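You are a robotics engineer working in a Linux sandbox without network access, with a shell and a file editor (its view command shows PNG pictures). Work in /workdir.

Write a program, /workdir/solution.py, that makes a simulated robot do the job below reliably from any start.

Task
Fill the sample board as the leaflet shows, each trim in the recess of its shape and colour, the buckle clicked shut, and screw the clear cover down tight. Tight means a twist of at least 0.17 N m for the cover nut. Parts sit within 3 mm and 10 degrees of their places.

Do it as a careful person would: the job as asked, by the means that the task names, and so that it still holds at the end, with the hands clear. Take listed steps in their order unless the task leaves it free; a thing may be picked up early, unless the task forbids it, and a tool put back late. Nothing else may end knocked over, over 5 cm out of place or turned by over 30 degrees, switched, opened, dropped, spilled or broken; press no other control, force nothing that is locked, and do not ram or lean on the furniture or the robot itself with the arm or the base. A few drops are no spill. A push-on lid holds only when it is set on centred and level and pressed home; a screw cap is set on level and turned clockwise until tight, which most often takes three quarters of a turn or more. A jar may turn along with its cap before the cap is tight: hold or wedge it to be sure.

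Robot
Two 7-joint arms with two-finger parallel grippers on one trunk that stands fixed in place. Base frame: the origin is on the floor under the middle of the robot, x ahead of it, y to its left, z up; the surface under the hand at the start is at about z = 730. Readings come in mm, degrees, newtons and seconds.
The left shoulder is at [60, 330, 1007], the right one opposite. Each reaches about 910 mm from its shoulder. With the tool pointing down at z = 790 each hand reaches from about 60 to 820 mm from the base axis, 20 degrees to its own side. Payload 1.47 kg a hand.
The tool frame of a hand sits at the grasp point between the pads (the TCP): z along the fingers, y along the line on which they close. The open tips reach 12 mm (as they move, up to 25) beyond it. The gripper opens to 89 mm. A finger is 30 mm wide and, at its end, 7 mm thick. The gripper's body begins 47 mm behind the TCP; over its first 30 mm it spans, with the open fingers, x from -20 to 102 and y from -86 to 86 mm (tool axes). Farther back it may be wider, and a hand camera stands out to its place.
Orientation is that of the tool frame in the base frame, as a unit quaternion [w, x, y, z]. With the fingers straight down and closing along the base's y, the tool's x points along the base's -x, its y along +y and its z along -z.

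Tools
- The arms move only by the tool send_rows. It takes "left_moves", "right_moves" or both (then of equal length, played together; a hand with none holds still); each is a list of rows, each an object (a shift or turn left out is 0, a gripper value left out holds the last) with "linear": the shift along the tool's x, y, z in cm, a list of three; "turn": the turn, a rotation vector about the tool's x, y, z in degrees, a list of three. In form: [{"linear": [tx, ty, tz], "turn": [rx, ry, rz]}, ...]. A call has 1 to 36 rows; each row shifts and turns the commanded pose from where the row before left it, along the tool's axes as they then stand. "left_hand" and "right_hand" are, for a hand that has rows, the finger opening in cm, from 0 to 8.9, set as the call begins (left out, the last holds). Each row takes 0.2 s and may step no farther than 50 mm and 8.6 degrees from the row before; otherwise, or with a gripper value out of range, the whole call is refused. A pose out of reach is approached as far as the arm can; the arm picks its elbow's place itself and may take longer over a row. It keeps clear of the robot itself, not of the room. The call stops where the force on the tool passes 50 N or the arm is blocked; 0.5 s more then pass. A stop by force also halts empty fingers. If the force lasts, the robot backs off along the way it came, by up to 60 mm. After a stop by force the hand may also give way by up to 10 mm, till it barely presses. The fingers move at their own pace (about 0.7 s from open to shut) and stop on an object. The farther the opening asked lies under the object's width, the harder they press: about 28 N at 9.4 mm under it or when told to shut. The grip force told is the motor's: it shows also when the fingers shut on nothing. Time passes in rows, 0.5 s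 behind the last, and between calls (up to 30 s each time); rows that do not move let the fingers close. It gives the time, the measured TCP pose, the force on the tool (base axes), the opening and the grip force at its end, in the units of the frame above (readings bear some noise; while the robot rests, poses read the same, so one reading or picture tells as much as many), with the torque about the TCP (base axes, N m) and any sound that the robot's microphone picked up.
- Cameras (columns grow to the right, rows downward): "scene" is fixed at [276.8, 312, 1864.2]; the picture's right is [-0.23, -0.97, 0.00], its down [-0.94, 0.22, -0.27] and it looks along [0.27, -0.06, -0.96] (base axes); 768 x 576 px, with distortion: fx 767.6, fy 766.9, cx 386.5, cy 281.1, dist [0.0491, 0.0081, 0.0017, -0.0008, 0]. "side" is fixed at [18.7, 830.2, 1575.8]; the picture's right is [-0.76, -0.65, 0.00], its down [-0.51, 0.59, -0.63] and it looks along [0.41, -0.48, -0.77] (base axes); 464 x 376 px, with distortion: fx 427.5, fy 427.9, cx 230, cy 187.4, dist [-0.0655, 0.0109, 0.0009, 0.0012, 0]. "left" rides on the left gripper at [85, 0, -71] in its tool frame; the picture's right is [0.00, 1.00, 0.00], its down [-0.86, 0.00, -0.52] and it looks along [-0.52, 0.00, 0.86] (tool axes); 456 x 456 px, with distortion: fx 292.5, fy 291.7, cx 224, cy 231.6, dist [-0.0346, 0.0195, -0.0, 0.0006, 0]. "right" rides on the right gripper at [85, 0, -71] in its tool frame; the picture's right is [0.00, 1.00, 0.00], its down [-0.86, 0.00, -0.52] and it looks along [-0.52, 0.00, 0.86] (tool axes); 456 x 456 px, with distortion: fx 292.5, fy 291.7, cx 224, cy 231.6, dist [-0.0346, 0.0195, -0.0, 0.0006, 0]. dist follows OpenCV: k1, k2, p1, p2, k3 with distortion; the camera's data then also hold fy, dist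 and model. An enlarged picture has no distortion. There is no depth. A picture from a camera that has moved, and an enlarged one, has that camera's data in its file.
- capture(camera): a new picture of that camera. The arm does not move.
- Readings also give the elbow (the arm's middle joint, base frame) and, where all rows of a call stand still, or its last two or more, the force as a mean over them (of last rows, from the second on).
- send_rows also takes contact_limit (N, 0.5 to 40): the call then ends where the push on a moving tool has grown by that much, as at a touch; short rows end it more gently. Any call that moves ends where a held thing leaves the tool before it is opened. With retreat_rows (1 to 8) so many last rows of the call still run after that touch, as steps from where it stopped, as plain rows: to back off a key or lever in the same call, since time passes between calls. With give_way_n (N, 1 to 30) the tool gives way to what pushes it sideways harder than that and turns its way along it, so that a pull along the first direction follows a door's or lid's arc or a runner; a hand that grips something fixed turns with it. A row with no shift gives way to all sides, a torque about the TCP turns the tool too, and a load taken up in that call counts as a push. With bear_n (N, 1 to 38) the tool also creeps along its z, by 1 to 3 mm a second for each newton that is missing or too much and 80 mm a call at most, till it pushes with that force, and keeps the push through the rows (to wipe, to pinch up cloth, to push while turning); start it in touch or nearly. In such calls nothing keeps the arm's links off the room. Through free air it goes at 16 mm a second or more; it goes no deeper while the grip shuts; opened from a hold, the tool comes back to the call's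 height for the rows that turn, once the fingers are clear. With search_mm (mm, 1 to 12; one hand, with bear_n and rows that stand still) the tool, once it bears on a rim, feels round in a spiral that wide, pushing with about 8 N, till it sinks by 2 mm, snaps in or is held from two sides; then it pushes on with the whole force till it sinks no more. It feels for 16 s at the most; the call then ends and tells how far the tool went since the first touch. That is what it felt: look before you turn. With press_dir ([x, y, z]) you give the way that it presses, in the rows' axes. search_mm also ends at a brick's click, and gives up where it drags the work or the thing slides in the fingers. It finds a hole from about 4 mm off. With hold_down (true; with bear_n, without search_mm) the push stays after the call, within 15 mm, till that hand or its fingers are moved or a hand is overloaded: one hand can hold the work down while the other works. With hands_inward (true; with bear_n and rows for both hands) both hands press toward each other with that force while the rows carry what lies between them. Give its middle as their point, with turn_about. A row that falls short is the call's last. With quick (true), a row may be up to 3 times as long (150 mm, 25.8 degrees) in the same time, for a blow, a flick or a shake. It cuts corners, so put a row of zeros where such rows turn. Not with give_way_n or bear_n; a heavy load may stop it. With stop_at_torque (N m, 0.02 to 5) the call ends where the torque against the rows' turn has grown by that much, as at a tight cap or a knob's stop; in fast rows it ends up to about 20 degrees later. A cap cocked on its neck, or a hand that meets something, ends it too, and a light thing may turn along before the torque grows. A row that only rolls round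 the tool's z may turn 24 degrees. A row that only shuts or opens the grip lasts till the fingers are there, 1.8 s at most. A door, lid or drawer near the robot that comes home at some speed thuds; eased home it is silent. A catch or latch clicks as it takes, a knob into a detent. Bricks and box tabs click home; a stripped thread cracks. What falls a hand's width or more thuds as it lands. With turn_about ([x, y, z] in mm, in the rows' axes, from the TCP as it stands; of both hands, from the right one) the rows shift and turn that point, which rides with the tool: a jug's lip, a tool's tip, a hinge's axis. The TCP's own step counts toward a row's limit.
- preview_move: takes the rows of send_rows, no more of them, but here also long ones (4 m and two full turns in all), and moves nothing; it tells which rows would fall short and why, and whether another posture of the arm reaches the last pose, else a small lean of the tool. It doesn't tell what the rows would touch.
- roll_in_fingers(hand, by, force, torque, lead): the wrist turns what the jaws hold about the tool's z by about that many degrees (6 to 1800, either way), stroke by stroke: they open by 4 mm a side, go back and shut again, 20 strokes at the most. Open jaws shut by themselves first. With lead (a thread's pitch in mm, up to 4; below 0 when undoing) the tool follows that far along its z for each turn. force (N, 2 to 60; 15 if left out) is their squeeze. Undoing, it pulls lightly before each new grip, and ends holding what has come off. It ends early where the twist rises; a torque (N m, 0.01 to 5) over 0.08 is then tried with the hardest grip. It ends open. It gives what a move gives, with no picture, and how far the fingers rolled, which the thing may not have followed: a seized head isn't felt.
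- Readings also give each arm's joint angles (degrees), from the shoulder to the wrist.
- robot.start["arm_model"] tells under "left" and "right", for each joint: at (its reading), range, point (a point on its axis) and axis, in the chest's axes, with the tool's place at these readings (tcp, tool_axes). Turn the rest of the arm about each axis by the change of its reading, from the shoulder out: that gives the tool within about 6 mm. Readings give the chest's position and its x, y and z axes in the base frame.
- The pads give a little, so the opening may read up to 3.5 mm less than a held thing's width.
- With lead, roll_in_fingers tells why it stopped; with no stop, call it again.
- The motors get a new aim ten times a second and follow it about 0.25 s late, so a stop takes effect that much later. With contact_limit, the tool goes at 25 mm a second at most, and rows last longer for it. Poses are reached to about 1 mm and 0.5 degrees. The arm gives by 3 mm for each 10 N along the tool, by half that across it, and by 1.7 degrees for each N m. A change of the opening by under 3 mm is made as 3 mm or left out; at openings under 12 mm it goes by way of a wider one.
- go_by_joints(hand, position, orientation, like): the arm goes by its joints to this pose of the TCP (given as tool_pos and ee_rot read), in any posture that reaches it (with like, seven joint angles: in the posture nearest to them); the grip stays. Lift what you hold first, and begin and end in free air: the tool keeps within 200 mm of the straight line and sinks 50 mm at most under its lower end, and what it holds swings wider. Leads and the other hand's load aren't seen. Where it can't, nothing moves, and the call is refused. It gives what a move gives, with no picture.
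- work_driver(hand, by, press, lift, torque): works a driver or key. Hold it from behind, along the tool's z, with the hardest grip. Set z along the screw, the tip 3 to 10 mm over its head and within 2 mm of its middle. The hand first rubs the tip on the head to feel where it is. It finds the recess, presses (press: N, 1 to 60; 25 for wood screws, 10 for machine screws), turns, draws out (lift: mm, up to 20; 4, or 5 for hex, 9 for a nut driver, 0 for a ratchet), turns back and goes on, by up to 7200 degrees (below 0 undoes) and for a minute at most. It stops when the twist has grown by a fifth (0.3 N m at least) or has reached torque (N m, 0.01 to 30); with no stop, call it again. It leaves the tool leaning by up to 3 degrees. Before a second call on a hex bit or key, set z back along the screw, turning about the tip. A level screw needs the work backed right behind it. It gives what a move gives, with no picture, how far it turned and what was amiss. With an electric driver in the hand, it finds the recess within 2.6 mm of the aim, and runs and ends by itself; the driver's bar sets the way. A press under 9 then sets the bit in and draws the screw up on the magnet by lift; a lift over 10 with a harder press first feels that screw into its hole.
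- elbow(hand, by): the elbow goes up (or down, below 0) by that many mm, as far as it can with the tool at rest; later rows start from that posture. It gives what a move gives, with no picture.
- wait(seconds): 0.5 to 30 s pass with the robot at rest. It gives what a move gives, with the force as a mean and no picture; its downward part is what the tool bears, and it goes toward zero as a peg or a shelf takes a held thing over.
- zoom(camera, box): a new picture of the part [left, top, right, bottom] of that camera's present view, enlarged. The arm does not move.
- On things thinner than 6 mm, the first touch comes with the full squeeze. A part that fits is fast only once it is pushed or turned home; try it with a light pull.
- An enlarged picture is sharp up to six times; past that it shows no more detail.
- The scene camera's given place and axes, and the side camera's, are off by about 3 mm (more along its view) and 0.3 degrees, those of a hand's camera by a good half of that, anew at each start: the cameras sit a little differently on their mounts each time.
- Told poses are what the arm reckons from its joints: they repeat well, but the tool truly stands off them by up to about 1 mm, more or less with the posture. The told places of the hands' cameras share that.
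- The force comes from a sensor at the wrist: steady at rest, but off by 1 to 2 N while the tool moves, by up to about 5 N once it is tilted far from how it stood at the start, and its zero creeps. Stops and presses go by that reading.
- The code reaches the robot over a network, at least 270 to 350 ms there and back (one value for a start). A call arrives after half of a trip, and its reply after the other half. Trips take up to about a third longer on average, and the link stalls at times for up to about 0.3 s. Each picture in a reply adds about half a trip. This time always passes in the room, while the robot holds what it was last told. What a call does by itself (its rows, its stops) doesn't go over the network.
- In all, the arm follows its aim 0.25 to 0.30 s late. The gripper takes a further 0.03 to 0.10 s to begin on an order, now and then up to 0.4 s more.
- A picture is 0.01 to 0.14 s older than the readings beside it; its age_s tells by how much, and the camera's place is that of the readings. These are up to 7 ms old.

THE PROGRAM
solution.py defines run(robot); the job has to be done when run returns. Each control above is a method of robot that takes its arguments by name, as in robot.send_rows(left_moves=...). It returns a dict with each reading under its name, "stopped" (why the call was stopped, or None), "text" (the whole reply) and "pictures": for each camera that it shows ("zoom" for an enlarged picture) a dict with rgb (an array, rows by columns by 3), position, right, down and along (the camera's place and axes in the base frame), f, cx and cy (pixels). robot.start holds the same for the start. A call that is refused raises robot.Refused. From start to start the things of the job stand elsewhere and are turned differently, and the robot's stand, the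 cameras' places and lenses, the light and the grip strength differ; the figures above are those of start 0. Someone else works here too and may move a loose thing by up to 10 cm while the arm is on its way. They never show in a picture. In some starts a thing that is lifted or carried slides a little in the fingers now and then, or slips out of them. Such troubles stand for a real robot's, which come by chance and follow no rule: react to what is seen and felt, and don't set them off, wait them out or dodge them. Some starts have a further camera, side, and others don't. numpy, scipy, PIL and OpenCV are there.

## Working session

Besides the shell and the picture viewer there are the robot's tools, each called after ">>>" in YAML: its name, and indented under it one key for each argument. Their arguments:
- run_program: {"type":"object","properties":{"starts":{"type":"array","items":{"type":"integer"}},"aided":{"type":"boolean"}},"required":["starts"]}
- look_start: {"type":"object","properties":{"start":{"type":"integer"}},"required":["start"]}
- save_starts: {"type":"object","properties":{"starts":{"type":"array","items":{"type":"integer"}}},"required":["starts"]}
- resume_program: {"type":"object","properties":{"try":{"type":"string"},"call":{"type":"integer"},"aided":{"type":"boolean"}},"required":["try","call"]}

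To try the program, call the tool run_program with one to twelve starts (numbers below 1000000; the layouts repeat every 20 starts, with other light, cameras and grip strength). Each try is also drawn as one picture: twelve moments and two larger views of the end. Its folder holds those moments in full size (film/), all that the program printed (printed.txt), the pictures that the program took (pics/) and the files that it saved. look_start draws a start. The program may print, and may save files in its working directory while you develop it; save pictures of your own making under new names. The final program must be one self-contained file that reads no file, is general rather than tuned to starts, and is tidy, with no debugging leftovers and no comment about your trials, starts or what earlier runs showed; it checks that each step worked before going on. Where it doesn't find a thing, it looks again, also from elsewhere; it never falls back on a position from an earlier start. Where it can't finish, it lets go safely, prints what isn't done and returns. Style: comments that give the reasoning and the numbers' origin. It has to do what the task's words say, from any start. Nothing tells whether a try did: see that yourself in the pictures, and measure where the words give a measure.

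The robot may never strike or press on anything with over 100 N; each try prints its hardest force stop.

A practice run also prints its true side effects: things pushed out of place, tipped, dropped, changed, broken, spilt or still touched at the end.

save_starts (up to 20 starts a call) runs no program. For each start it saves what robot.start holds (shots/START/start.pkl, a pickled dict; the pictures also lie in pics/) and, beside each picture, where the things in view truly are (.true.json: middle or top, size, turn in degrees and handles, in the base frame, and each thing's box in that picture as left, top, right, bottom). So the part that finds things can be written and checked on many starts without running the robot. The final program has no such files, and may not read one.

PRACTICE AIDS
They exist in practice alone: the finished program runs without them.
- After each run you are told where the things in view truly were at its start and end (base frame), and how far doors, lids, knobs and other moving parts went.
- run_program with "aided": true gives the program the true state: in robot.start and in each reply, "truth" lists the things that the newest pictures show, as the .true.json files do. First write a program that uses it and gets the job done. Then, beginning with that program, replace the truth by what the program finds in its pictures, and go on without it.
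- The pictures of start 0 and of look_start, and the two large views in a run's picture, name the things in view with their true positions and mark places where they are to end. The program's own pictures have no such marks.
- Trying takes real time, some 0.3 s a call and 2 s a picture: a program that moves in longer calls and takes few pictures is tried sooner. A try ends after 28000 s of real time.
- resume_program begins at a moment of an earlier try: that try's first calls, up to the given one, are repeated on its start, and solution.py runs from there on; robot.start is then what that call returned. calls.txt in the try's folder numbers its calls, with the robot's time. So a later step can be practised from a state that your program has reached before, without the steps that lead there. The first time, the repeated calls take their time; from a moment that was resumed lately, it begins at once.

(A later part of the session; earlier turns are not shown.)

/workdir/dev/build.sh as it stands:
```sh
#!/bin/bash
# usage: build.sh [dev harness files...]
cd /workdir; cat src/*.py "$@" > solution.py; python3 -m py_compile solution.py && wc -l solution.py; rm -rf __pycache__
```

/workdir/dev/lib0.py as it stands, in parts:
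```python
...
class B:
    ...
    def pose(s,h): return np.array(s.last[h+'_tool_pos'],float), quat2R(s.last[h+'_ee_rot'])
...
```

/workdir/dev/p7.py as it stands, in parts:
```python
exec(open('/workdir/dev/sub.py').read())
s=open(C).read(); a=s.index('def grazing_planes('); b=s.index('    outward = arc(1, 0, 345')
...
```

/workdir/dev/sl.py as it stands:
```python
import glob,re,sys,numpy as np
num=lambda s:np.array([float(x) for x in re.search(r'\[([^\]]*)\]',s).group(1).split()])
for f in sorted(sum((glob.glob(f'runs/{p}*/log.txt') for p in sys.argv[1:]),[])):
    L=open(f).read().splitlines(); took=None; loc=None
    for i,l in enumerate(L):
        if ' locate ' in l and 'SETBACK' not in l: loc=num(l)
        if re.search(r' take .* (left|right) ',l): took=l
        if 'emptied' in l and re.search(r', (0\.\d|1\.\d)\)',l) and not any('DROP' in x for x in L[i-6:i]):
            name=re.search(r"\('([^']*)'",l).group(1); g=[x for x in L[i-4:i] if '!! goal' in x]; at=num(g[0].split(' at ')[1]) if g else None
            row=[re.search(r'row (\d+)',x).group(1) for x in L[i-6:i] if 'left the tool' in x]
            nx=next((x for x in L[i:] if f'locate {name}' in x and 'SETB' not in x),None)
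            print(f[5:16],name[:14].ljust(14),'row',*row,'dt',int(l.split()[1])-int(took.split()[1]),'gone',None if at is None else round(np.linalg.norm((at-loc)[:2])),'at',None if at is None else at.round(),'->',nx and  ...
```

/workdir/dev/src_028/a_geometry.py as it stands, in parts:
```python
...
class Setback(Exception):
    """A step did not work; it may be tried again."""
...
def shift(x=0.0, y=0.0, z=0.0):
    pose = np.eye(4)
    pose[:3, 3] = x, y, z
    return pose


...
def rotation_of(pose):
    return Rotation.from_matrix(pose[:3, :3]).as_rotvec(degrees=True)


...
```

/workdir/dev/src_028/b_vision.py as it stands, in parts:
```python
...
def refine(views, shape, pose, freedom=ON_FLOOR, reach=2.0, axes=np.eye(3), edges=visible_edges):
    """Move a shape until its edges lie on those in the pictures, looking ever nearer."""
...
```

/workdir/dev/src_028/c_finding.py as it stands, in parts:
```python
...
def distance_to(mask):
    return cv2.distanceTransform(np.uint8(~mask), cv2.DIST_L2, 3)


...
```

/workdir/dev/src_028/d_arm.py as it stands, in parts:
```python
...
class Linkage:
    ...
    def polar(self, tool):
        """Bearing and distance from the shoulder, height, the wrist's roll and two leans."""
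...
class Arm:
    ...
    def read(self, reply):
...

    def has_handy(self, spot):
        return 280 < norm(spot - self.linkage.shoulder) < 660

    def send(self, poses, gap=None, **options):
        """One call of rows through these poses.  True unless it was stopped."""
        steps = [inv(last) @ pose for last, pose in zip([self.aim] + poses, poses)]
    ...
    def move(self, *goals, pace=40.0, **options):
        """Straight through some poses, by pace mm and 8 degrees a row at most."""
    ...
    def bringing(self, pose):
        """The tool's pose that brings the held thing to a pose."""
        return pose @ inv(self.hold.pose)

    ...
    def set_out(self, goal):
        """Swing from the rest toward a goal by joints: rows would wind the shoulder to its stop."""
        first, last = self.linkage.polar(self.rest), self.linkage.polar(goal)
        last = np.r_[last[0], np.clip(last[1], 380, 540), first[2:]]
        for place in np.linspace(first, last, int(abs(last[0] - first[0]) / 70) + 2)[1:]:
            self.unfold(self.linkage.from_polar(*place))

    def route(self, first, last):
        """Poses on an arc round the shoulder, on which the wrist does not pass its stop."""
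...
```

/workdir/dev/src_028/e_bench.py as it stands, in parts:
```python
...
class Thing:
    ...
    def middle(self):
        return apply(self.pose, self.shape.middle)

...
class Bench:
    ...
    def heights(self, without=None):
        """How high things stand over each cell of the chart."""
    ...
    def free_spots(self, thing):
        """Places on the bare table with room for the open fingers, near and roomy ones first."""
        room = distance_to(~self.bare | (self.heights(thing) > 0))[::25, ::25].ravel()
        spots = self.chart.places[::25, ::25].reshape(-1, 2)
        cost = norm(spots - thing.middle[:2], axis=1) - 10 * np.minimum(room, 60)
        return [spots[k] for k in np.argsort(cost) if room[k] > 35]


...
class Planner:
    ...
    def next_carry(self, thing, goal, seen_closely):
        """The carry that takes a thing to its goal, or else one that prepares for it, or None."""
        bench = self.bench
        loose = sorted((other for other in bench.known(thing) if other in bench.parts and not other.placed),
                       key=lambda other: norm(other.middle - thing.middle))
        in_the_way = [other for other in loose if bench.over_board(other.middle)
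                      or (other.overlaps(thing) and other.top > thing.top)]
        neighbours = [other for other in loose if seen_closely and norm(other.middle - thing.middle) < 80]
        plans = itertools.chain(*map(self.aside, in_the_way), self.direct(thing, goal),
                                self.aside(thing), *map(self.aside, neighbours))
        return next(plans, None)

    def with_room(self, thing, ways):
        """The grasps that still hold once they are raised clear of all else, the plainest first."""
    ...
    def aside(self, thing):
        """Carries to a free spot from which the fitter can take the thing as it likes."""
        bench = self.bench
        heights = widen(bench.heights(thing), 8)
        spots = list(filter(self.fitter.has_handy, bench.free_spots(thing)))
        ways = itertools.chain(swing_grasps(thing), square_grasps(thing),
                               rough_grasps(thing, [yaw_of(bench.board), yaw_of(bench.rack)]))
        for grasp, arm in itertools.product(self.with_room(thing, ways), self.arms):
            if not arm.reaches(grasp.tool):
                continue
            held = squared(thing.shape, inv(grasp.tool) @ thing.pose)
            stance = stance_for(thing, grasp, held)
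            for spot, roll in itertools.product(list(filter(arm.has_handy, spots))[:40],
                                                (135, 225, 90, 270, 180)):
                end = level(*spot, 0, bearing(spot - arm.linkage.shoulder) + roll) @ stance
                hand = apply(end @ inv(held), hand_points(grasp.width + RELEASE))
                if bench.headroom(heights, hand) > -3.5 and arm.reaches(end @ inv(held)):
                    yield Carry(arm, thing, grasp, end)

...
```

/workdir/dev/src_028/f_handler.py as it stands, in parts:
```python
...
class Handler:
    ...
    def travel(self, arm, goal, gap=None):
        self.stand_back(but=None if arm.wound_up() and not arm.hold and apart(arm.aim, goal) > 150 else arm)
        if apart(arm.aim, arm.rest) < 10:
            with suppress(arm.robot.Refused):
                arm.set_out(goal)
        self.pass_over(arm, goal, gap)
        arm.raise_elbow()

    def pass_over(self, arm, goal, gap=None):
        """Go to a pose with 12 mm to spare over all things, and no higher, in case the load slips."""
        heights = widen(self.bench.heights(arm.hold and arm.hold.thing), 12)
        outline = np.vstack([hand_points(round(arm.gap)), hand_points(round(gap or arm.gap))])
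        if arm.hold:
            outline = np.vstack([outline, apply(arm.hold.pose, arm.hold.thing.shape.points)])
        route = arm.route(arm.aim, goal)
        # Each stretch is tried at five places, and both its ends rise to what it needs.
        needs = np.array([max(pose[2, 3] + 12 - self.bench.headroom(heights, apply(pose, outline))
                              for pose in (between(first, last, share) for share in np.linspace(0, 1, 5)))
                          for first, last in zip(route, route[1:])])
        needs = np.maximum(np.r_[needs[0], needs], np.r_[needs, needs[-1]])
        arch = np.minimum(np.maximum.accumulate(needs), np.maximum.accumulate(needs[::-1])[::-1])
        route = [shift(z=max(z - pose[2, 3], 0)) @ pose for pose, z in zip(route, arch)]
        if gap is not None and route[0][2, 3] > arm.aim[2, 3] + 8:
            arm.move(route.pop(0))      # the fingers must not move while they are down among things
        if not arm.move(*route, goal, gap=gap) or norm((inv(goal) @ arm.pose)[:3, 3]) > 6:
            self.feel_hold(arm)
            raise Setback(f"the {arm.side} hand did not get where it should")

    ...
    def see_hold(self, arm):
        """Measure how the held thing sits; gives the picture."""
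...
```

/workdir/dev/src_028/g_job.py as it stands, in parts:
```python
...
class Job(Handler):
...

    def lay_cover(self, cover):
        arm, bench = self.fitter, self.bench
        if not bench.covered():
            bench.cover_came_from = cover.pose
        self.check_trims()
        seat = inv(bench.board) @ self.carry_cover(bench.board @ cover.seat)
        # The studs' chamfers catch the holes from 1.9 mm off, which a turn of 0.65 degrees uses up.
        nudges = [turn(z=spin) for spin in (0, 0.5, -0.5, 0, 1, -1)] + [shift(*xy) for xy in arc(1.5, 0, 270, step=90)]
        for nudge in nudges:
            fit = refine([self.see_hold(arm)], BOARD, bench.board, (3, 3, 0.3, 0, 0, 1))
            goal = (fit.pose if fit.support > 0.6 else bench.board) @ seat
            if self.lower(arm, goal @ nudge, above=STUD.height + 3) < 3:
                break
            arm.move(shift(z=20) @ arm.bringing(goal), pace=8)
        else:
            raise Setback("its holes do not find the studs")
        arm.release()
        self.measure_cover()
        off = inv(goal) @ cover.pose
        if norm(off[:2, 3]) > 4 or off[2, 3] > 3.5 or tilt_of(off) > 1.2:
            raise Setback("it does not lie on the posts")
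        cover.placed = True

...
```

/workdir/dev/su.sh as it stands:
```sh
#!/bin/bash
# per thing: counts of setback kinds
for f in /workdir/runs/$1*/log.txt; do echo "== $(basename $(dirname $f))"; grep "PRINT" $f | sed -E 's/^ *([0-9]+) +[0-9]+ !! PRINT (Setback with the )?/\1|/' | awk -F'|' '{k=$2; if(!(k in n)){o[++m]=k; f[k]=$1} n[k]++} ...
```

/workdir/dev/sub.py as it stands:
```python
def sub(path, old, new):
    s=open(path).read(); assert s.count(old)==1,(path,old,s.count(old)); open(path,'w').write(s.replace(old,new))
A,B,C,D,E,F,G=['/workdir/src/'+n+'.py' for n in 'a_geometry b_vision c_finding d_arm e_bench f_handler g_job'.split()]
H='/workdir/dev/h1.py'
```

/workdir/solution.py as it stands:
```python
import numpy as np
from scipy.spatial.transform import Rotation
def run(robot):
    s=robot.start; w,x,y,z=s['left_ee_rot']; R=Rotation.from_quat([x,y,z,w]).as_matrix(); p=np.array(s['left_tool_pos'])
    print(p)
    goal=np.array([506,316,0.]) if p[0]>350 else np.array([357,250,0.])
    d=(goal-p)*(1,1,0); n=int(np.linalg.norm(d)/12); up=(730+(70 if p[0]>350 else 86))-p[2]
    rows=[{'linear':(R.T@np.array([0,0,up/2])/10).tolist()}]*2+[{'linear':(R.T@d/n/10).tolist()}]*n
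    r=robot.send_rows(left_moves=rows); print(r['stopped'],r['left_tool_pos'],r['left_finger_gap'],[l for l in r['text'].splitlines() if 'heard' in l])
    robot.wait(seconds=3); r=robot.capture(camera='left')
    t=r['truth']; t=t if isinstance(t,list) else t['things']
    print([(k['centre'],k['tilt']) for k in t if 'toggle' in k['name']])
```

```bash
cd /workdir && for f in runs/02[5-8]*/log.txt; do grep -A6 "take cover" $f | grep -E "hold|lower" | sed 's/  */ /g' | cut -d' ' -f4- | sed 's/sup.*//' | tr '\n' '|' | cut -c1-170; done | grep . | head -50
```

```text
hold [ 0. -0.07 0.31] [ 0.06 -0.61 0.13] |lower [-0.87 -0.54 -0.42] -0.3 F [ 0.2 -0.9 -2.3]|
hold [-0.01 0.01 -0.06] [-0.46 -0.31 0.32] |lower [0.4 0.41 0.1 ] 0.2 F [-0.5 -0.2 -2.3]|
hold [-0.02 0.2 0.91] [ 0.96 -0.02 0.3 ] |lower [0.21 0.22 0.15] -0.1 F [ 1.4 -0.3 0.2]|
hold [-0.02 0.03 0.23] [-0.09 -0.58 0.11] |lower [-0.3 0.03 -0.35] 0.1 F [ 0.2 -0.3 -2.2]|
hold [-0.06 0.21 1.8 ] [ 0.63 -0.02 0.46] |lower [ 0.15 -0.33 -1.8 ] -0.2 F [ 0. 0.1 -1.9]|
hold [-0.07 0.24 1.43] [ 0.72 -0.1 0.37] |lower [ 0.33 0.47 -0.23] 0.4 F [ 0. 0.4 -1.9]|
hold [ 0. 0.01 -0.21] [-0.31 0.09 0.09] |lower [ 0.85 -0.54 -0.03] 0.1 F [ 0.2 -0.7 -1.9]|
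hold [-0. 0.03 -0.07] [-0.34 -0.01 0.21] |lower [0.81 0.44 0.23] -0.2 F [ 0.7 0.3 -1. ]|
hold [-0.04 0.23 1.52] [ 1.1 -0.14 0.29] |lower [ 0.06 -0.3 11.6 ] 0.2 F [-0.3 0.1 -1.6]|hold [-0.02 0.3 -0.01] [ 0.23 0.35 -0.09] |lower [ 0.07 0.82 10.98] -0.1 F [-0.6 
hold [-0.01 0.01 0.11] [ 0.01 -0.45 0.1 ] |lower [-0.01 0.6 -0.44] 0.2 F [-0.2 -0.7 -1.5]|
hold [-0.02 0.01 -0.01] [-0.13 -0.6 0.08] |lower [-0.65 -0.16 -0.3 ] 0.3 F [ 0.2 -0.1 -1.9]|
hold [0.46 0.12 0.07] [ -0.01 -12.8 -12.7 ] |lower [-0.18 -0.82 -3.39] -0.2 F [ 0.2 0.4 -0.6]|lower [-0.3 -0.02 0.79] -0.2 F [-0.3 0. -3.2]|hold [-0.02 0.02 0.16] [ 0.01 
hold [-0.01 0.03 0.17] [-0.18 -0.47 -0.03] |lower [-0.52 0.19 -0.04] 0.0 F [-0.9 -0.5 -1.7]|
hold [-0.01 -0.02 0.07] [-0.19 -0.7 0.15] |lower [-0.06 -0.02 0.24] 0.0 F [ 0.8 0.8 -1.3]|
hold [-0.15 0.04 0.07] [ 0.07 -0.62 3.44] |lower [ 0.73 -0.15 0.04] -0.3 F [-0.4 0.1 -0.8]|
hold [-0.02 -0.03 0.06] [ 0.01 -0.63 -0.12] |lower [-0.69 -0.31 -0.78] -0.0 F [-0.2 0.1 -2.6]|
hold [-0.04 -0.11 1.28] [-1.2 0.3 -0.39] |lower [-0.14 -0.76 0.45] -0.0 F [-0.9 0.5 -2.3]|
hold [-0.03 -0.14 1.05] [-0.69 0.18 -0.48] |lower [0.55 0.32 5.9 ] -0.1 F [ 0.8 -1.6 -3.1]|hold [-0.12 -0.13 -0. ] [-0.48 -2.33 -0.21] |lower [-0.83 0.12 -0.59] 0.1 F [-0
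hold [-0. 0.01 0.54] [ 0.08 -0.95 -2.06] |lower [-0.33 -0.62 -0.17] -0.2 F [-0.4 -0.3 -2.6]|
```

```bash
cd /workdir && cat > /tmp/p.py <<'EOF'
exec(open('dev/sub.py').read())
sub(D,'''    def has_handy(self, spot):
        return 280 < norm(spot - self.linkage.shoulder) < 660
''','''    def has_handy(self, spot):
        """Whether a spot is in easy reach, with room between the shoulders to turn the hand."""
        own, other = norm(spot - self.linkage.shoulder * [(1, 1), (1, -1)], axis=1)
        return 280 < own < 660 and other > 280
''')
sub(D,'''        """Swing from the rest toward a goal by joints: rows would wind the shoulder to its stop."""
        first, last = self.linkage.polar(self.rest), self.linkage.polar(goal)
        last = np.r_[last[0], np.clip(last[1], 380, 540), first[2:]]
''','''        """Swing from the rest toward a goal by joints: rows would wind the shoulder to its stop.

        At this height the hand would meet the other arm after more than 125 degrees.
        """
        first, last = self.linkage.polar(self.rest), self.linkage.polar(goal)
        last = np.r_[np.clip(last[:2], (first[0] - 125, 380), (first[0] + 125, 540)), first[2:]]
''')
sub(E,'''        """Places on the bare table with room for the open fingers, near and roomy ones first."""
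        room = distance_to(~self.bare | (self.heights(thing) > 0))[::25, ::25].ravel()
        spots = self.chart.places[::25, ::25].reshape(-1, 2)
        cost = norm(spots - thing.middle[:2], axis=1) - 10 * np.minimum(room, 60)
        return [spots[k] for k in np.argsort(cost) if room[k] > 35]
''','''        """Other places on the bare table with room for the open fingers, near and roomy ones first."""
        room = distance_to(~self.bare | (self.heights(thing) > 0))[::25, ::25].ravel()
        spots = self.chart.places[::25, ::25].reshape(-1, 2)
        ways = norm(spots - thing.middle[:2], axis=1)
        order = np.argsort(ways - 10 * np.minimum(room, 60))
        return [spots[k] for k in order if room[k] > 35 and ways[k] > 30]
''')
sub(E,'''        plans = itertools.chain(*map(self.aside, in_the_way), self.direct(thing, goal),
                                self.aside(thing), *map(self.aside, neighbours))
''','''        # Where three grasps have come to nothing, the thing is moved to an easier place first.
        direct = self.direct(thing, goal) if len(thing.failed) < 3 else ()
        plans = itertools.chain(*map(self.aside, in_the_way), direct,
                                *map(self.aside, [thing] + neighbours))
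''')
sub(E,'''        for grasp, arm in itertools.product(self.with_room(thing, ways), self.arms):
''','''        arms = self.arms[::-1] if len(thing.failed) % 2 else self.arms      # after failures they take turns
        for grasp, arm in itertools.product(self.with_room(thing, ways), arms):
''')
sub(F,'''        if not arm.move(*route, goal, gap=gap) or norm((inv(goal) @ arm.pose)[:3, 3]) > 6:
''','''        # What slips at speed is flung, and a round thing then rolls far.
        pace = 40 if arm.hold is None else 12 if arm.hold.thing.shape.round else 20
        if not arm.move(*route, goal, pace=pace, gap=gap) or norm((inv(goal) @ arm.pose)[:3, 3]) > 6:
''')
sub(G,'''    def lay_cover(self, cover):
''','''    def level_cover(self, seat):
        """Hold the cover level over its seat, even if it turns in the fingers; gives the seat's pose."""
        arm, board = self.fitter, self.bench.board
        for _ in range(4):
            before = arm.hold.pose
            fit = refine([self.see_hold(arm)], BOARD, board, (3, 3, 0.3, 0, 0, 1))
            goal = (fit.pose if fit.support > 0.6 else board) @ seat
            if norm(rotation_of(inv(before) @ arm.hold.pose)) < 2:
                return goal
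            self.travel(arm, shift(z=20) @ arm.bringing(goal))
        raise Setback("it keeps turning in the fingers")

    def lay_cover(self, cover):
''')
sub(G,'''            fit = refine([self.see_hold(arm)], BOARD, bench.board, (3, 3, 0.3, 0, 0, 1))
            goal = (fit.pose if fit.support > 0.6 else bench.board) @ seat
            if self.lower''','''            goal = self.level_cover(seat)
            if self.lower''')
EOF
python3 /tmp/p.py && dev/build.sh dev/h1.py
```

```text
2302 solution.py
```

>>> run_program:
  starts: [61,64,72,73,74,75,76,77,78,79]
  aided: true

```text
start 61: the program ran to its end; ended at 1514 s after 750 calls; force stops 0; side effects: none; picture: runs/031_start61/film.png
truly, at the start (base frame, mm): sample rope lock middle [226.0, -8.0, 736.0], turned 114.0 degrees; sample rope lock middle [346.0, -264.0, 736.0], turned 96.0 degrees; sample rope lock middle [316.0, -168.0, 736.0], turned -29.0 degrees; sample rope lock middle [262.0, -337.0, 736.0], turned -152.0 degrees; sample rope lock middle [299.0, -57.0, 736.0], turned 68.0 degrees; narrow ladder buckle middle [417.0, -152.0, 753.0], turned -87.0 degrees; medium ladder buckle middle [420.0, -212.0, 753.0], turned -87.0 degrees; wide ladder buckle middle [412.0, -77.0, 753.0], turned -87.0 degrees; narrow strap ring middle [476.0, -63.0, 752.0], turned -87.0 degrees; medium strap ring middle [485.0, -208.0, 752.0], turned -87.0 degrees; wide strap ring middle [481.0, -133.0, 752.0], turned -87.0 degrees; barrel toggle middle [252.0, -137.0, 743.0], turned -36.0 degrees; barrel toggle middle [322.0, -27.0, 743.0], turned -14.0 degrees; barrel toggle middle [316.0, -239.0, 743.0], turned -150.0 degrees; buckle socket middle [244.0, -168.0, 737.0], turned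 7.0 degrees; board cover middle [379.0, 447.0, 743.0], turned 3.0 degrees
truly, at the end (base frame, mm): sample rope lock middle [490.0, 250.0, 748.0], turned -90.0 degrees; sample rope lock middle [489.0, 200.0, 748.0], turned -90.0 degrees; sample rope lock middle [489.0, 151.0, 748.0], turned -90.0 degrees; sample rope lock middle [489.0, 101.0, 748.0], turned -90.0 degrees; sample rope lock middle [490.0, 51.0, 748.0], turned -90.0 degrees; narrow ladder buckle middle [428.0, 269.0, 746.0], turned -90.0 degrees; medium ladder buckle middle [428.0, 230.0, 746.0], turned -90.0 degrees; wide ladder buckle middle [427.0, 183.0, 746.0], turned -90.0 degrees; narrow strap ring middle [427.0, 128.0, 745.0], turned -90.0 degrees; medium strap ring middle [428.0, 88.0, 745.0], turned -90.0 degrees; wide strap ring middle [428.0, 39.0, 745.0], turned -90.0 degrees; barrel toggle middle [357.0, 255.0, 755.0], turned -90.0 degrees; barrel toggle middle [358.0, 216.0, 755.0], turned -90.0 degrees; barrel toggle middle [358.0, 179.0, 755.0], turned 87.0 degrees; buckle socket middle [357.0, 108.0, 749.0], turned 0.0 degrees; board cover middle [415.0, 150.0, 783.0], turned 90.0 degrees

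start 64: the program ran to its end; ended at 1627 s after 815 calls; force stops 0; side effects: none; picture: runs/031_start64/film.png
truly, at the start (base frame, mm): sample rope lock middle [402.0, 140.0, 736.0], turned -158.0 degrees; sample rope lock middle [759.0, -118.0, 736.0], turned 90.0 degrees; sample rope lock middle [398.0, -37.0, 736.0], turned -20.0 degrees; sample rope lock middle [375.0, 33.0, 736.0], turned 88.0 degrees; sample rope lock middle [540.0, -222.0, 736.0], turned 86.0 degrees; narrow ladder buckle middle [545.0, -50.0, 753.0], turned -90.0 degrees; medium ladder buckle middle [545.0, -110.0, 753.0], turned -90.0 degrees; wide ladder buckle middle [545.0, 25.0, 753.0], turned -90.0 degrees; narrow strap ring middle [610.0, 35.0, 752.0], turned -90.0 degrees; medium strap ring middle [610.0, -110.0, 752.0], turned -90.0 degrees; wide strap ring middle [610.0, -35.0, 752.0], turned -90.0 degrees; barrel toggle middle [465.0, 32.0, 743.0], turned -106.0 degrees; barrel toggle middle [390.0, 83.0, 743.0], turned 50.0 degrees; barrel toggle middle [496.0, -79.0, 743.0], turned -99.0 degrees; buckle socket middle [420.0, -154.0, 737.0], turned 16.0 degrees; board cover middle [584.0, 568.0, 743.0], turned 1.0 degrees
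truly, at the end (base frame, mm): sample rope lock middle [637.0, 349.0, 748.0], turned -89.0 degrees; sample rope lock middle [637.0, 300.0, 748.0], turned -90.0 degrees; sample rope lock middle [637.0, 249.0, 748.0], turned -89.0 degrees; sample rope lock middle [637.0, 199.0, 748.0], turned -90.0 degrees; sample rope lock middle [638.0, 150.0, 748.0], turned -89.0 degrees; narrow ladder buckle middle [575.0, 367.0, 746.0], turned -90.0 degrees; medium ladder buckle middle [575.0, 329.0, 746.0], turned -90.0 degrees; wide ladder buckle middle [575.0, 282.0, 746.0], turned -90.0 degrees; narrow strap ring middle [576.0, 227.0, 745.0], turned -90.0 degrees; medium strap ring middle [577.0, 187.0, 745.0], turned -90.0 degrees; wide strap ring middle [576.0, 138.0, 745.0], turned -89.0 degrees; barrel toggle middle [505.0, 353.0, 755.0], turned 89.0 degrees; barrel toggle middle [506.0, 314.0, 755.0], turned -89.0 degrees; barrel toggle middle [505.0, 277.0, 755.0], turned 93.0 degrees; buckle socket middle [505.0, 206.0, 749.0], turned 1.0 degrees; board cover middle [563.0, 249.0, 783.0], turned 91.0 degrees

start 72: the program ran to its end; ended at 1733 s after 888 calls; force stops 0; side effects: none; picture: runs/031_start72/film.png
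truly, at the start (base frame, mm): sample rope lock middle [409.0, -145.0, 736.0], turned -170.0 degrees; sample rope lock middle [367.0, -294.0, 736.0], turned 115.0 degrees; sample rope lock middle [350.0, -81.0, 736.0], turned -81.0 degrees; sample rope lock middle [408.0, -83.0, 736.0], turned 91.0 degrees; sample rope lock middle [512.0, -283.0, 736.0], turned 47.0 degrees; narrow ladder buckle middle [485.0, -91.0, 753.0], turned -94.0 degrees; medium ladder buckle middle [480.0, -151.0, 753.0], turned -94.0 degrees; wide ladder buckle middle [491.0, -16.0, 753.0], turned -94.0 degrees; narrow strap ring middle [556.0, -11.0, 752.0], turned -94.0 degrees; medium strap ring middle [545.0, -156.0, 752.0], turned -94.0 degrees; wide strap ring middle [551.0, -81.0, 752.0], turned -94.0 degrees; barrel toggle middle [718.0, -35.0, 743.0], turned 77.0 degrees; barrel toggle middle [700.0, -164.0, 743.0], turned 94.0 degrees; barrel toggle middle [344.0, -245.0, 743.0], turned -32.0 degrees; buckle socket middle [330.0, -180.0, 737.0], turned -14.0 degrees; board cover middle [485.0, 497.0, 743.0], turned 6.0 degrees
truly, at the end (base frame, mm): sample rope lock middle [588.0, 300.0, 748.0], turned -90.0 degrees; sample rope lock middle [588.0, 250.0, 748.0], turned -90.0 degrees; sample rope lock middle [587.0, 199.0, 748.0], turned -91.0 degrees; sample rope lock middle [588.0, 149.0, 748.0], turned -90.0 degrees; sample rope lock middle [588.0, 99.0, 748.0], turned -90.0 degrees; narrow ladder buckle middle [526.0, 317.0, 746.0], turned -90.0 degrees; medium ladder buckle middle [526.0, 279.0, 746.0], turned -90.0 degrees; wide ladder buckle middle [527.0, 232.0, 746.0], turned -90.0 degrees; narrow strap ring middle [526.0, 177.0, 745.0], turned -91.0 degrees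; medium strap ring middle [527.0, 137.0, 745.0], turned -90.0 degrees; wide strap ring middle [526.0, 88.0, 745.0], turned -90.0 degrees; barrel toggle middle [456.0, 303.0, 755.0], turned 91.0 degrees; barrel toggle middle [456.0, 265.0, 755.0], turned -90.0 degrees; barrel toggle middle [456.0, 228.0, 755.0], turned -90.0 degrees; buckle socket middle [456.0, 157.0, 749.0], turned 0.0 degrees; board cover middle [515.0, 199.0, 783.0], turned 90.0 degrees

start 73: the program ran to its end; ended at 1542 s after 792 calls; force stops 0; side effects: none; picture: runs/031_start73/film.png
truly, at the start (base frame, mm): sample rope lock middle [326.0, -139.0, 736.0], turned -145.0 degrees; sample rope lock middle [257.0, 43.0, 736.0], turned -75.0 degrees; sample rope lock middle [387.0, 105.0, 736.0], turned -100.0 degrees; sample rope lock middle [362.0, -63.0, 736.0], turned 44.0 degrees; sample rope lock middle [673.0, -75.0, 736.0], turned 6.0 degrees; narrow ladder buckle middle [463.0, -7.0, 753.0], turned -85.0 degrees; medium ladder buckle middle [467.0, -66.0, 753.0], turned -85.0 degrees; wide ladder buckle middle [457.0, 68.0, 753.0], turned -85.0 degrees; narrow strap ring middle [520.0, 83.0, 752.0], turned -85.0 degrees; medium strap ring middle [532.0, -61.0, 752.0], turned -85.0 degrees; wide strap ring middle [526.0, 14.0, 752.0], turned -85.0 degrees; barrel toggle middle [351.0, -61.0, 754.0], turned -57.0 degrees; barrel toggle middle [356.0, 51.0, 743.0], turned -172.0 degrees; barrel toggle middle [713.0, -77.0, 743.0], turned -63.0 degrees; buckle socket middle [365.0, 19.0, 737.0], turned -11.0 degrees; board cover middle [406.0, 594.0, 743.0], turned 6.0 degrees
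truly, at the end (base frame, mm): sample rope lock middle [538.0, 401.0, 748.0], turned -90.0 degrees; sample rope lock middle [538.0, 350.0, 748.0], turned -90.0 degrees; sample rope lock middle [538.0, 301.0, 748.0], turned -90.0 degrees; sample rope lock middle [538.0, 251.0, 748.0], turned -90.0 degrees; sample rope lock middle [538.0, 201.0, 748.0], turned -90.0 degrees; narrow ladder buckle middle [475.0, 419.0, 746.0], turned -90.0 degrees; medium ladder buckle middle [476.0, 380.0, 746.0], turned -90.0 degrees; wide ladder buckle middle [476.0, 334.0, 746.0], turned -90.0 degrees; narrow strap ring middle [476.0, 278.0, 745.0], turned -90.0 degrees; medium strap ring middle [477.0, 238.0, 745.0], turned -90.0 degrees; wide strap ring middle [477.0, 190.0, 745.0], turned -90.0 degrees; barrel toggle middle [406.0, 404.0, 755.0], turned -90.0 degrees; barrel toggle middle [405.0, 366.0, 755.0], turned 91.0 degrees; barrel toggle middle [406.0, 328.0, 755.0], turned 89.0 degrees; buckle socket middle [407.0, 259.0, 749.0], turned 0.0 degrees; board cover middle [465.0, 300.0, 783.0], turned -90.0 degrees

start 74: the program ran to its end; ended at 1643 s after 805 calls; force stops 0; side effects: none; picture: runs/031_start74/film.png
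truly, at the start (base frame, mm): sample rope lock middle [312.0, -343.0, 736.0], turned 113.0 degrees; sample rope lock middle [262.0, 50.0, 736.0], turned 153.0 degrees; sample rope lock middle [378.0, -56.0, 736.0], turned -42.0 degrees; sample rope lock middle [284.0, -136.0, 736.0], turned -24.0 degrees; sample rope lock middle [472.0, -311.0, 736.0], turned -36.0 degrees; narrow ladder buckle middle [457.0, -147.0, 753.0], turned -92.0 degrees; medium ladder buckle middle [455.0, -207.0, 753.0], turned -92.0 degrees; wide ladder buckle middle [460.0, -72.0, 753.0], turned -92.0 degrees; narrow strap ring middle [525.0, -64.0, 752.0], turned -92.0 degrees; medium strap ring middle [520.0, -209.0, 752.0], turned -92.0 degrees; wide strap ring middle [523.0, -134.0, 752.0], turned -92.0 degrees; barrel toggle middle [647.0, -232.0, 743.0], turned 105.0 degrees; barrel toggle middle [316.0, 126.0, 743.0], turned -24.0 degrees; barrel toggle middle [400.0, -269.0, 737.0], turned 115.0 degrees; buckle socket middle [311.0, -201.0, 737.0], turned 2.0 degrees; board cover middle [458.0, 458.0, 743.0], turned -14.0 degrees
truly, at the end (base frame, mm): sample rope lock middle [538.0, 251.0, 748.0], turned -89.0 degrees; sample rope lock middle [538.0, 200.0, 748.0], turned -90.0 degrees; sample rope lock middle [538.0, 150.0, 748.0], turned -91.0 degrees; sample rope lock middle [538.0, 101.0, 748.0], turned -90.0 degrees; sample rope lock middle [538.0, 51.0, 748.0], turned -90.0 degrees; narrow ladder buckle middle [476.0, 269.0, 746.0], turned -90.0 degrees; medium ladder buckle middle [477.0, 231.0, 746.0], turned -90.0 degrees; wide ladder buckle middle [477.0, 184.0, 746.0], turned -90.0 degrees; narrow strap ring middle [477.0, 129.0, 745.0], turned -91.0 degrees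; medium strap ring middle [477.0, 88.0, 745.0], turned -89.0 degrees; wide strap ring middle [476.0, 40.0, 745.0], turned -89.0 degrees; barrel toggle middle [406.0, 254.0, 755.0], turned -88.0 degrees; barrel toggle middle [406.0, 217.0, 755.0], turned -93.0 degrees; barrel toggle middle [407.0, 178.0, 755.0], turned -89.0 degrees; buckle socket middle [406.0, 109.0, 749.0], turned 0.0 degrees; board cover middle [465.0, 150.0, 783.0], turned -90.0 degrees

start 75: the program ran to its end; ended at 1485 s after 754 calls; force stops 0; side effects: none; picture: runs/031_start75/film.png
truly, at the start (base frame, mm): sample rope lock middle [322.0, 101.0, 736.0], turned -75.0 degrees; sample rope lock middle [443.0, -285.0, 736.0], turned 173.0 degrees; sample rope lock middle [804.0, -116.0, 736.0], turned 84.0 degrees; sample rope lock middle [367.0, 207.0, 736.0], turned 65.0 degrees; sample rope lock middle [336.0, -69.0, 736.0], turned 164.0 degrees; narrow ladder buckle middle [495.0, -100.0, 753.0], turned -90.0 degrees; medium ladder buckle middle [495.0, -160.0, 753.0], turned -90.0 degrees; wide ladder buckle middle [495.0, -25.0, 753.0], turned -90.0 degrees; narrow strap ring middle [560.0, -15.0, 752.0], turned -90.0 degrees; medium strap ring middle [560.0, -160.0, 752.0], turned -90.0 degrees; wide strap ring middle [560.0, -85.0, 752.0], turned -90.0 degrees; barrel toggle middle [665.0, -41.0, 743.0], turned -117.0 degrees; barrel toggle middle [461.0, -290.0, 754.0], turned -78.0 degrees; barrel toggle middle [355.0, 103.0, 743.0], turned 153.0 degrees; buckle socket middle [379.0, -188.0, 737.0], turned 18.0 degrees; board cover middle [455.0, 555.0, 743.0], turned -110.0 degrees
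truly, at the end (base frame, mm): sample rope lock middle [588.0, 300.0, 748.0], turned -90.0 degrees; sample rope lock middle [589.0, 250.0, 748.0], turned -89.0 degrees; sample rope lock middle [589.0, 201.0, 748.0], turned -89.0 degrees; sample rope lock middle [589.0, 151.0, 748.0], turned -90.0 degrees; sample rope lock middle [589.0, 101.0, 748.0], turned -90.0 degrees; narrow ladder buckle middle [527.0, 318.0, 746.0], turned -90.0 degrees; medium ladder buckle middle [527.0, 280.0, 746.0], turned -89.0 degrees; wide ladder buckle middle [527.0, 233.0, 746.0], turned -90.0 degrees; narrow strap ring middle [528.0, 178.0, 745.0], turned -90.0 degrees; medium strap ring middle [528.0, 138.0, 745.0], turned -90.0 degrees; wide strap ring middle [528.0, 89.0, 745.0], turned -90.0 degrees; barrel toggle middle [457.0, 304.0, 755.0], turned -89.0 degrees; barrel toggle middle [457.0, 266.0, 755.0], turned -90.0 degrees; barrel toggle middle [457.0, 228.0, 755.0], turned 91.0 degrees; buckle socket middle [457.0, 158.0, 749.0], turned 0.0 degrees; board cover middle [515.0, 199.0, 783.0], turned -90.0 degrees

start 76: the program ran to its end; ended at 1432 s after 709 calls; force stops 0; side effects: none; picture: runs/031_start76/film.png
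truly, at the start (base frame, mm): sample rope lock middle [402.0, 90.0, 736.0], turned 130.0 degrees; sample rope lock middle [408.0, -206.0, 736.0], turned -21.0 degrees; sample rope lock middle [445.0, -18.0, 736.0], turned 3.0 degrees; sample rope lock middle [543.0, -243.0, 736.0], turned -114.0 degrees; sample rope lock middle [478.0, -133.0, 736.0], turned -78.0 degrees; narrow ladder buckle middle [545.0, -50.0, 753.0], turned -90.0 degrees; medium ladder buckle middle [545.0, -110.0, 753.0], turned -90.0 degrees; wide ladder buckle middle [545.0, 25.0, 753.0], turned -90.0 degrees; narrow strap ring middle [610.0, 35.0, 752.0], turned -90.0 degrees; medium strap ring middle [610.0, -110.0, 752.0], turned -90.0 degrees; wide strap ring middle [610.0, -35.0, 752.0], turned -90.0 degrees; barrel toggle middle [362.0, -57.0, 743.0], turned -168.0 degrees; barrel toggle middle [413.0, 22.0, 743.0], turned 122.0 degrees; barrel toggle middle [596.0, -170.0, 737.0], turned -170.0 degrees; buckle socket middle [375.0, -112.0, 737.0], turned -12.0 degrees; board cover middle [544.0, 570.0, 743.0], turned -6.0 degrees
truly, at the end (base frame, mm): sample rope lock middle [637.0, 350.0, 748.0], turned -90.0 degrees; sample rope lock middle [637.0, 300.0, 748.0], turned -90.0 degrees; sample rope lock middle [637.0, 251.0, 748.0], turned -89.0 degrees; sample rope lock middle [637.0, 200.0, 748.0], turned -90.0 degrees; sample rope lock middle [638.0, 151.0, 748.0], turned -90.0 degrees; narrow ladder buckle middle [575.0, 367.0, 746.0], turned -90.0 degrees; medium ladder buckle middle [576.0, 329.0, 746.0], turned -90.0 degrees; wide ladder buckle middle [575.0, 283.0, 746.0], turned -90.0 degrees; narrow strap ring middle [576.0, 228.0, 745.0], turned -90.0 degrees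; medium strap ring middle [576.0, 187.0, 745.0], turned -90.0 degrees; wide strap ring middle [576.0, 138.0, 745.0], turned -90.0 degrees; barrel toggle middle [505.0, 353.0, 755.0], turned 89.0 degrees; barrel toggle middle [505.0, 316.0, 755.0], turned 91.0 degrees; barrel toggle middle [505.0, 278.0, 755.0], turned 88.0 degrees; buckle socket middle [505.0, 208.0, 749.0], turned 0.0 degrees; board cover middle [563.0, 250.0, 783.0], turned -90.0 degrees

start 77: the program ran to its end; ended at 1579 s after 764 calls; force stops 0; side effects: none; picture: runs/031_start77/film.png
truly, at the start (base frame, mm): sample rope lock middle [401.0, 318.0, 736.0], turned -146.0 degrees; sample rope lock middle [550.0, -283.0, 736.0], turned -2.0 degrees; sample rope lock middle [405.0, -286.0, 736.0], turned -69.0 degrees; sample rope lock middle [469.0, -52.0, 736.0], turned -137.0 degrees; sample rope lock middle [381.0, -28.0, 736.0], turned 88.0 degrees; narrow ladder buckle middle [545.0, -100.0, 753.0], turned -90.0 degrees; medium ladder buckle middle [545.0, -160.0, 753.0], turned -90.0 degrees; wide ladder buckle middle [545.0, -25.0, 753.0], turned -90.0 degrees; narrow strap ring middle [610.0, -15.0, 752.0], turned -90.0 degrees; medium strap ring middle [610.0, -160.0, 752.0], turned -90.0 degrees; wide strap ring middle [610.0, -85.0, 752.0], turned -90.0 degrees; barrel toggle middle [715.0, 270.0, 756.0], turned -59.0 degrees; barrel toggle middle [441.0, -148.0, 743.0], turned 80.0 degrees; barrel toggle middle [711.0, 162.0, 743.0], turned 50.0 degrees; buckle socket middle [373.0, -188.0, 737.0], turned 21.0 degrees; board cover middle [526.0, 533.0, 742.0], turned -29.0 degrees
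truly, at the end (base frame, mm): sample rope lock middle [639.0, 303.0, 748.0], turned -89.0 degrees; sample rope lock middle [640.0, 253.0, 748.0], turned -90.0 degrees; sample rope lock middle [640.0, 202.0, 748.0], turned -90.0 degrees; sample rope lock middle [639.0, 153.0, 748.0], turned -90.0 degrees; sample rope lock middle [639.0, 103.0, 748.0], turned -91.0 degrees; narrow ladder buckle middle [578.0, 320.0, 746.0], turned -90.0 degrees; medium ladder buckle middle [578.0, 283.0, 746.0], turned -90.0 degrees; wide ladder buckle middle [578.0, 236.0, 746.0], turned -90.0 degrees; narrow strap ring middle [578.0, 180.0, 745.0], turned -90.0 degrees; medium strap ring middle [578.0, 140.0, 745.0], turned -90.0 degrees; wide strap ring middle [578.0, 92.0, 745.0], turned -90.0 degrees; barrel toggle middle [508.0, 306.0, 755.0], turned -89.0 degrees; barrel toggle middle [507.0, 268.0, 755.0], turned -90.0 degrees; barrel toggle middle [507.0, 230.0, 755.0], turned -92.0 degrees; buckle socket middle [508.0, 159.0, 749.0], turned 1.0 degrees; board cover middle [566.0, 202.0, 783.0], turned -90.0 degrees

start 78: the program ran to its end; ended at 1397 s after 694 calls; force stops 0; side effects: none; picture: runs/031_start78/film.png
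truly, at the start (base frame, mm): sample rope lock middle [243.0, 197.0, 736.0], turned 7.0 degrees; sample rope lock middle [234.0, 72.0, 736.0], turned 140.0 degrees; sample rope lock middle [235.0, -236.0, 736.0], turned 50.0 degrees; sample rope lock middle [315.0, -77.0, 736.0], turned 63.0 degrees; sample rope lock middle [351.0, -255.0, 736.0], turned -29.0 degrees; narrow ladder buckle middle [395.0, -50.0, 753.0], turned -90.0 degrees; medium ladder buckle middle [395.0, -110.0, 753.0], turned -90.0 degrees; wide ladder buckle middle [395.0, 25.0, 753.0], turned -90.0 degrees; narrow strap ring middle [460.0, 35.0, 752.0], turned -90.0 degrees; medium strap ring middle [460.0, -110.0, 752.0], turned -90.0 degrees; wide strap ring middle [460.0, -35.0, 752.0], turned -90.0 degrees; barrel toggle middle [576.0, -86.0, 743.0], turned -140.0 degrees; barrel toggle middle [310.0, 64.0, 743.0], turned -145.0 degrees; barrel toggle middle [298.0, -110.0, 743.0], turned 76.0 degrees; buckle socket middle [239.0, -110.0, 737.0], turned 7.0 degrees; board cover middle [377.0, 565.0, 743.0], turned -2.0 degrees
truly, at the end (base frame, mm): sample rope lock middle [485.0, 349.0, 748.0], turned -89.0 degrees; sample rope lock middle [486.0, 300.0, 748.0], turned -90.0 degrees; sample rope lock middle [486.0, 249.0, 748.0], turned -90.0 degrees; sample rope lock middle [486.0, 199.0, 748.0], turned -90.0 degrees; sample rope lock middle [487.0, 150.0, 748.0], turned -89.0 degrees; narrow ladder buckle middle [424.0, 368.0, 746.0], turned -89.0 degrees; medium ladder buckle middle [424.0, 328.0, 746.0], turned -89.0 degrees; wide ladder buckle middle [424.0, 282.0, 746.0], turned -89.0 degrees; narrow strap ring middle [425.0, 228.0, 745.0], turned -90.0 degrees; medium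 strap ring middle [425.0, 187.0, 745.0], turned -90.0 degrees; wide strap ring middle [425.0, 138.0, 745.0], turned -90.0 degrees; barrel toggle middle [354.0, 352.0, 755.0], turned 91.0 degrees; barrel toggle middle [354.0, 314.0, 755.0], turned 93.0 degrees; barrel toggle middle [354.0, 277.0, 755.0], turned -90.0 degrees; buckle socket middle [355.0, 207.0, 749.0], turned 1.0 degrees; board cover middle [413.0, 249.0, 783.0], turned -89.0 degrees

start 79: the program ran to its end; ended at 1623 s after 815 calls; force stops 0; side effects: none; picture: runs/031_start79/film.png
truly, at the start (base frame, mm): sample rope lock middle [385.0, -75.0, 736.0], turned -40.0 degrees; sample rope lock middle [366.0, 23.0, 736.0], turned -92.0 degrees; sample rope lock middle [302.0, -47.0, 736.0], turned -95.0 degrees; sample rope lock middle [287.0, -222.0, 736.0], turned 150.0 degrees; sample rope lock middle [305.0, 158.0, 736.0], turned 130.0 degrees; narrow ladder buckle middle [470.0, -97.0, 753.0], turned -84.0 degrees; medium ladder buckle middle [476.0, -157.0, 753.0], turned -84.0 degrees; wide ladder buckle middle [462.0, -23.0, 753.0], turned -84.0 degrees; narrow strap ring middle [525.0, -6.0, 752.0], turned -84.0 degrees; medium strap ring middle [541.0, -150.0, 752.0], turned -84.0 degrees; wide strap ring middle [533.0, -76.0, 752.0], turned -84.0 degrees; barrel toggle middle [248.0, 72.0, 743.0], turned 67.0 degrees; barrel toggle middle [309.0, -36.0, 754.0], turned 21.0 degrees; barrel toggle middle [343.0, -197.0, 743.0], turned -49.0 degrees; buckle socket middle [286.0, -112.0, 737.0], turned 18.0 degrees; board cover middle [424.0, 612.0, 743.0], turned 66.0 degrees
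truly, at the end (base frame, mm): sample rope lock middle [539.0, 350.0, 748.0], turned -90.0 degrees; sample rope lock middle [539.0, 301.0, 748.0], turned -91.0 degrees; sample rope lock middle [538.0, 251.0, 748.0], turned -90.0 degrees; sample rope lock middle [538.0, 201.0, 748.0], turned -91.0 degrees; sample rope lock middle [538.0, 151.0, 748.0], turned -91.0 degrees; narrow ladder buckle middle [478.0, 370.0, 746.0], turned -90.0 degrees; medium ladder buckle middle [478.0, 331.0, 746.0], turned -91.0 degrees; wide ladder buckle middle [477.0, 284.0, 746.0], turned -90.0 degrees; narrow strap ring middle [477.0, 229.0, 745.0], turned -91.0 degrees; medium strap ring middle [477.0, 189.0, 745.0], turned -90.0 degrees; wide strap ring middle [476.0, 140.0, 745.0], turned -91.0 degrees; barrel toggle middle [407.0, 355.0, 755.0], turned 86.0 degrees; barrel toggle middle [407.0, 318.0, 755.0], turned -90.0 degrees; barrel toggle middle [407.0, 280.0, 755.0], turned -92.0 degrees; buckle socket middle [407.0, 209.0, 749.0], turned 0.0 degrees; board cover middle [465.0, 251.0, 783.0], turned 89.0 degrees
```

```bash
cd /workdir && cp -r src dev/src_031 && dev/su.sh 031; python3 dev/sl.py 031; grep -h "!!" runs/031*/log.txt | grep -vE "PRINT|heard|SETBACK|left the|goal" | sed 's/  */ /g' | cut -c1-140 | head -40
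```

```text
== 031_start61
101 1x yellow rope lock: is not where it was.
750 1x The board is filled and its cover is tight.
== 031_start64
815 1x The board is filled and its cover is tight.
== 031_start72
558 1x cover: it keeps turning in the fingers.
562 1x cover: the left hand did not get where it should.
888 1x The board is filled and its cover is tight.
== 031_start73
511 1x cover: the cover has slid in the fingers.
792 1x The board is filled and its cover is tight.
== 031_start74
805 1x The board is filled and its cover is tight.
== 031_start75
754 1x The board is filled and its cover is tight.
== 031_start76
709 1x The board is filled and its cover is tight.
== 031_start77
124 1x red rope lock: is where no hand can get at it.
764 1x The board is filled and its cover is tight.
== 031_start78
694 1x The board is filled and its cover is tight.
== 031_start79
664 1x near cover nut: is not where it was.
815 1x The board is filled and its cover is tight.
031_start61 white rope loc row 25 dt 8 gone 322 at [470. 202.  64.] -> ([-20.0, -31.0, 15.0], '0.0')
031_start64 far cover nut  row 8 dt 4 gone 37 at [418. 201.  86.] -> ([-21.0, 6.0, 0.0], '2.4')
031_start74 blue rope lock row 13 dt 5 gone 168 at [ 476. -100.   67.] -> ([-16.0, -14.0, 19.0], '0.0')
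031_start74 near cover nut row 8 dt 4 gone 67 at [399. -56.  78.] -> ([-36.0, -36.0, 12.0], '180.0')
031_start79 orange toggle  row 20 dt 6 gone 178 at [369. 203.  72.] -> ([-59.0, 30.0, 8.0], '90.0')
031_start79 near cover nut row 8 dt 4 gone 52 at [324.  60.  84.] -> ([-41.0, -29.0, 12.0], '180.0')
 252 528 !! guess 20 mm strap ring [446. -29. 0.] yaw 0.0 tilt 0.0
 118 245 !! guess red rope lock [ 552.5 -280. 0. ] yaw 0.0 tilt 0.0
 118 245 !! mere look red rope lock [ 552.5 -280. 0. ] yaw 0.0 tilt 0.0
 124 270 !! mere look red rope lock [ 550.12 -283.87 -0.41] yaw -1.7 tilt 0.0
 416 885 !! NOT seated orange toggle [-0.35 -0.34 -1.05] yaw 6.2 tilt 0.5 truth err [ 1.26 -0.77 0.07] -1 tilt 0 sup [0.84] view 123
 416 885 !! slide False
 416 885 !! slide False
 304 590 !! NOT seated buckle socket [ 1.12 -0.38 -0.34] yaw -0.6 tilt 0.0 truth err [-0.55 -0. -0.86] -1 tilt 90 sup [] view 95
 304 590 !! slide False
 304 590 !! slide False
```

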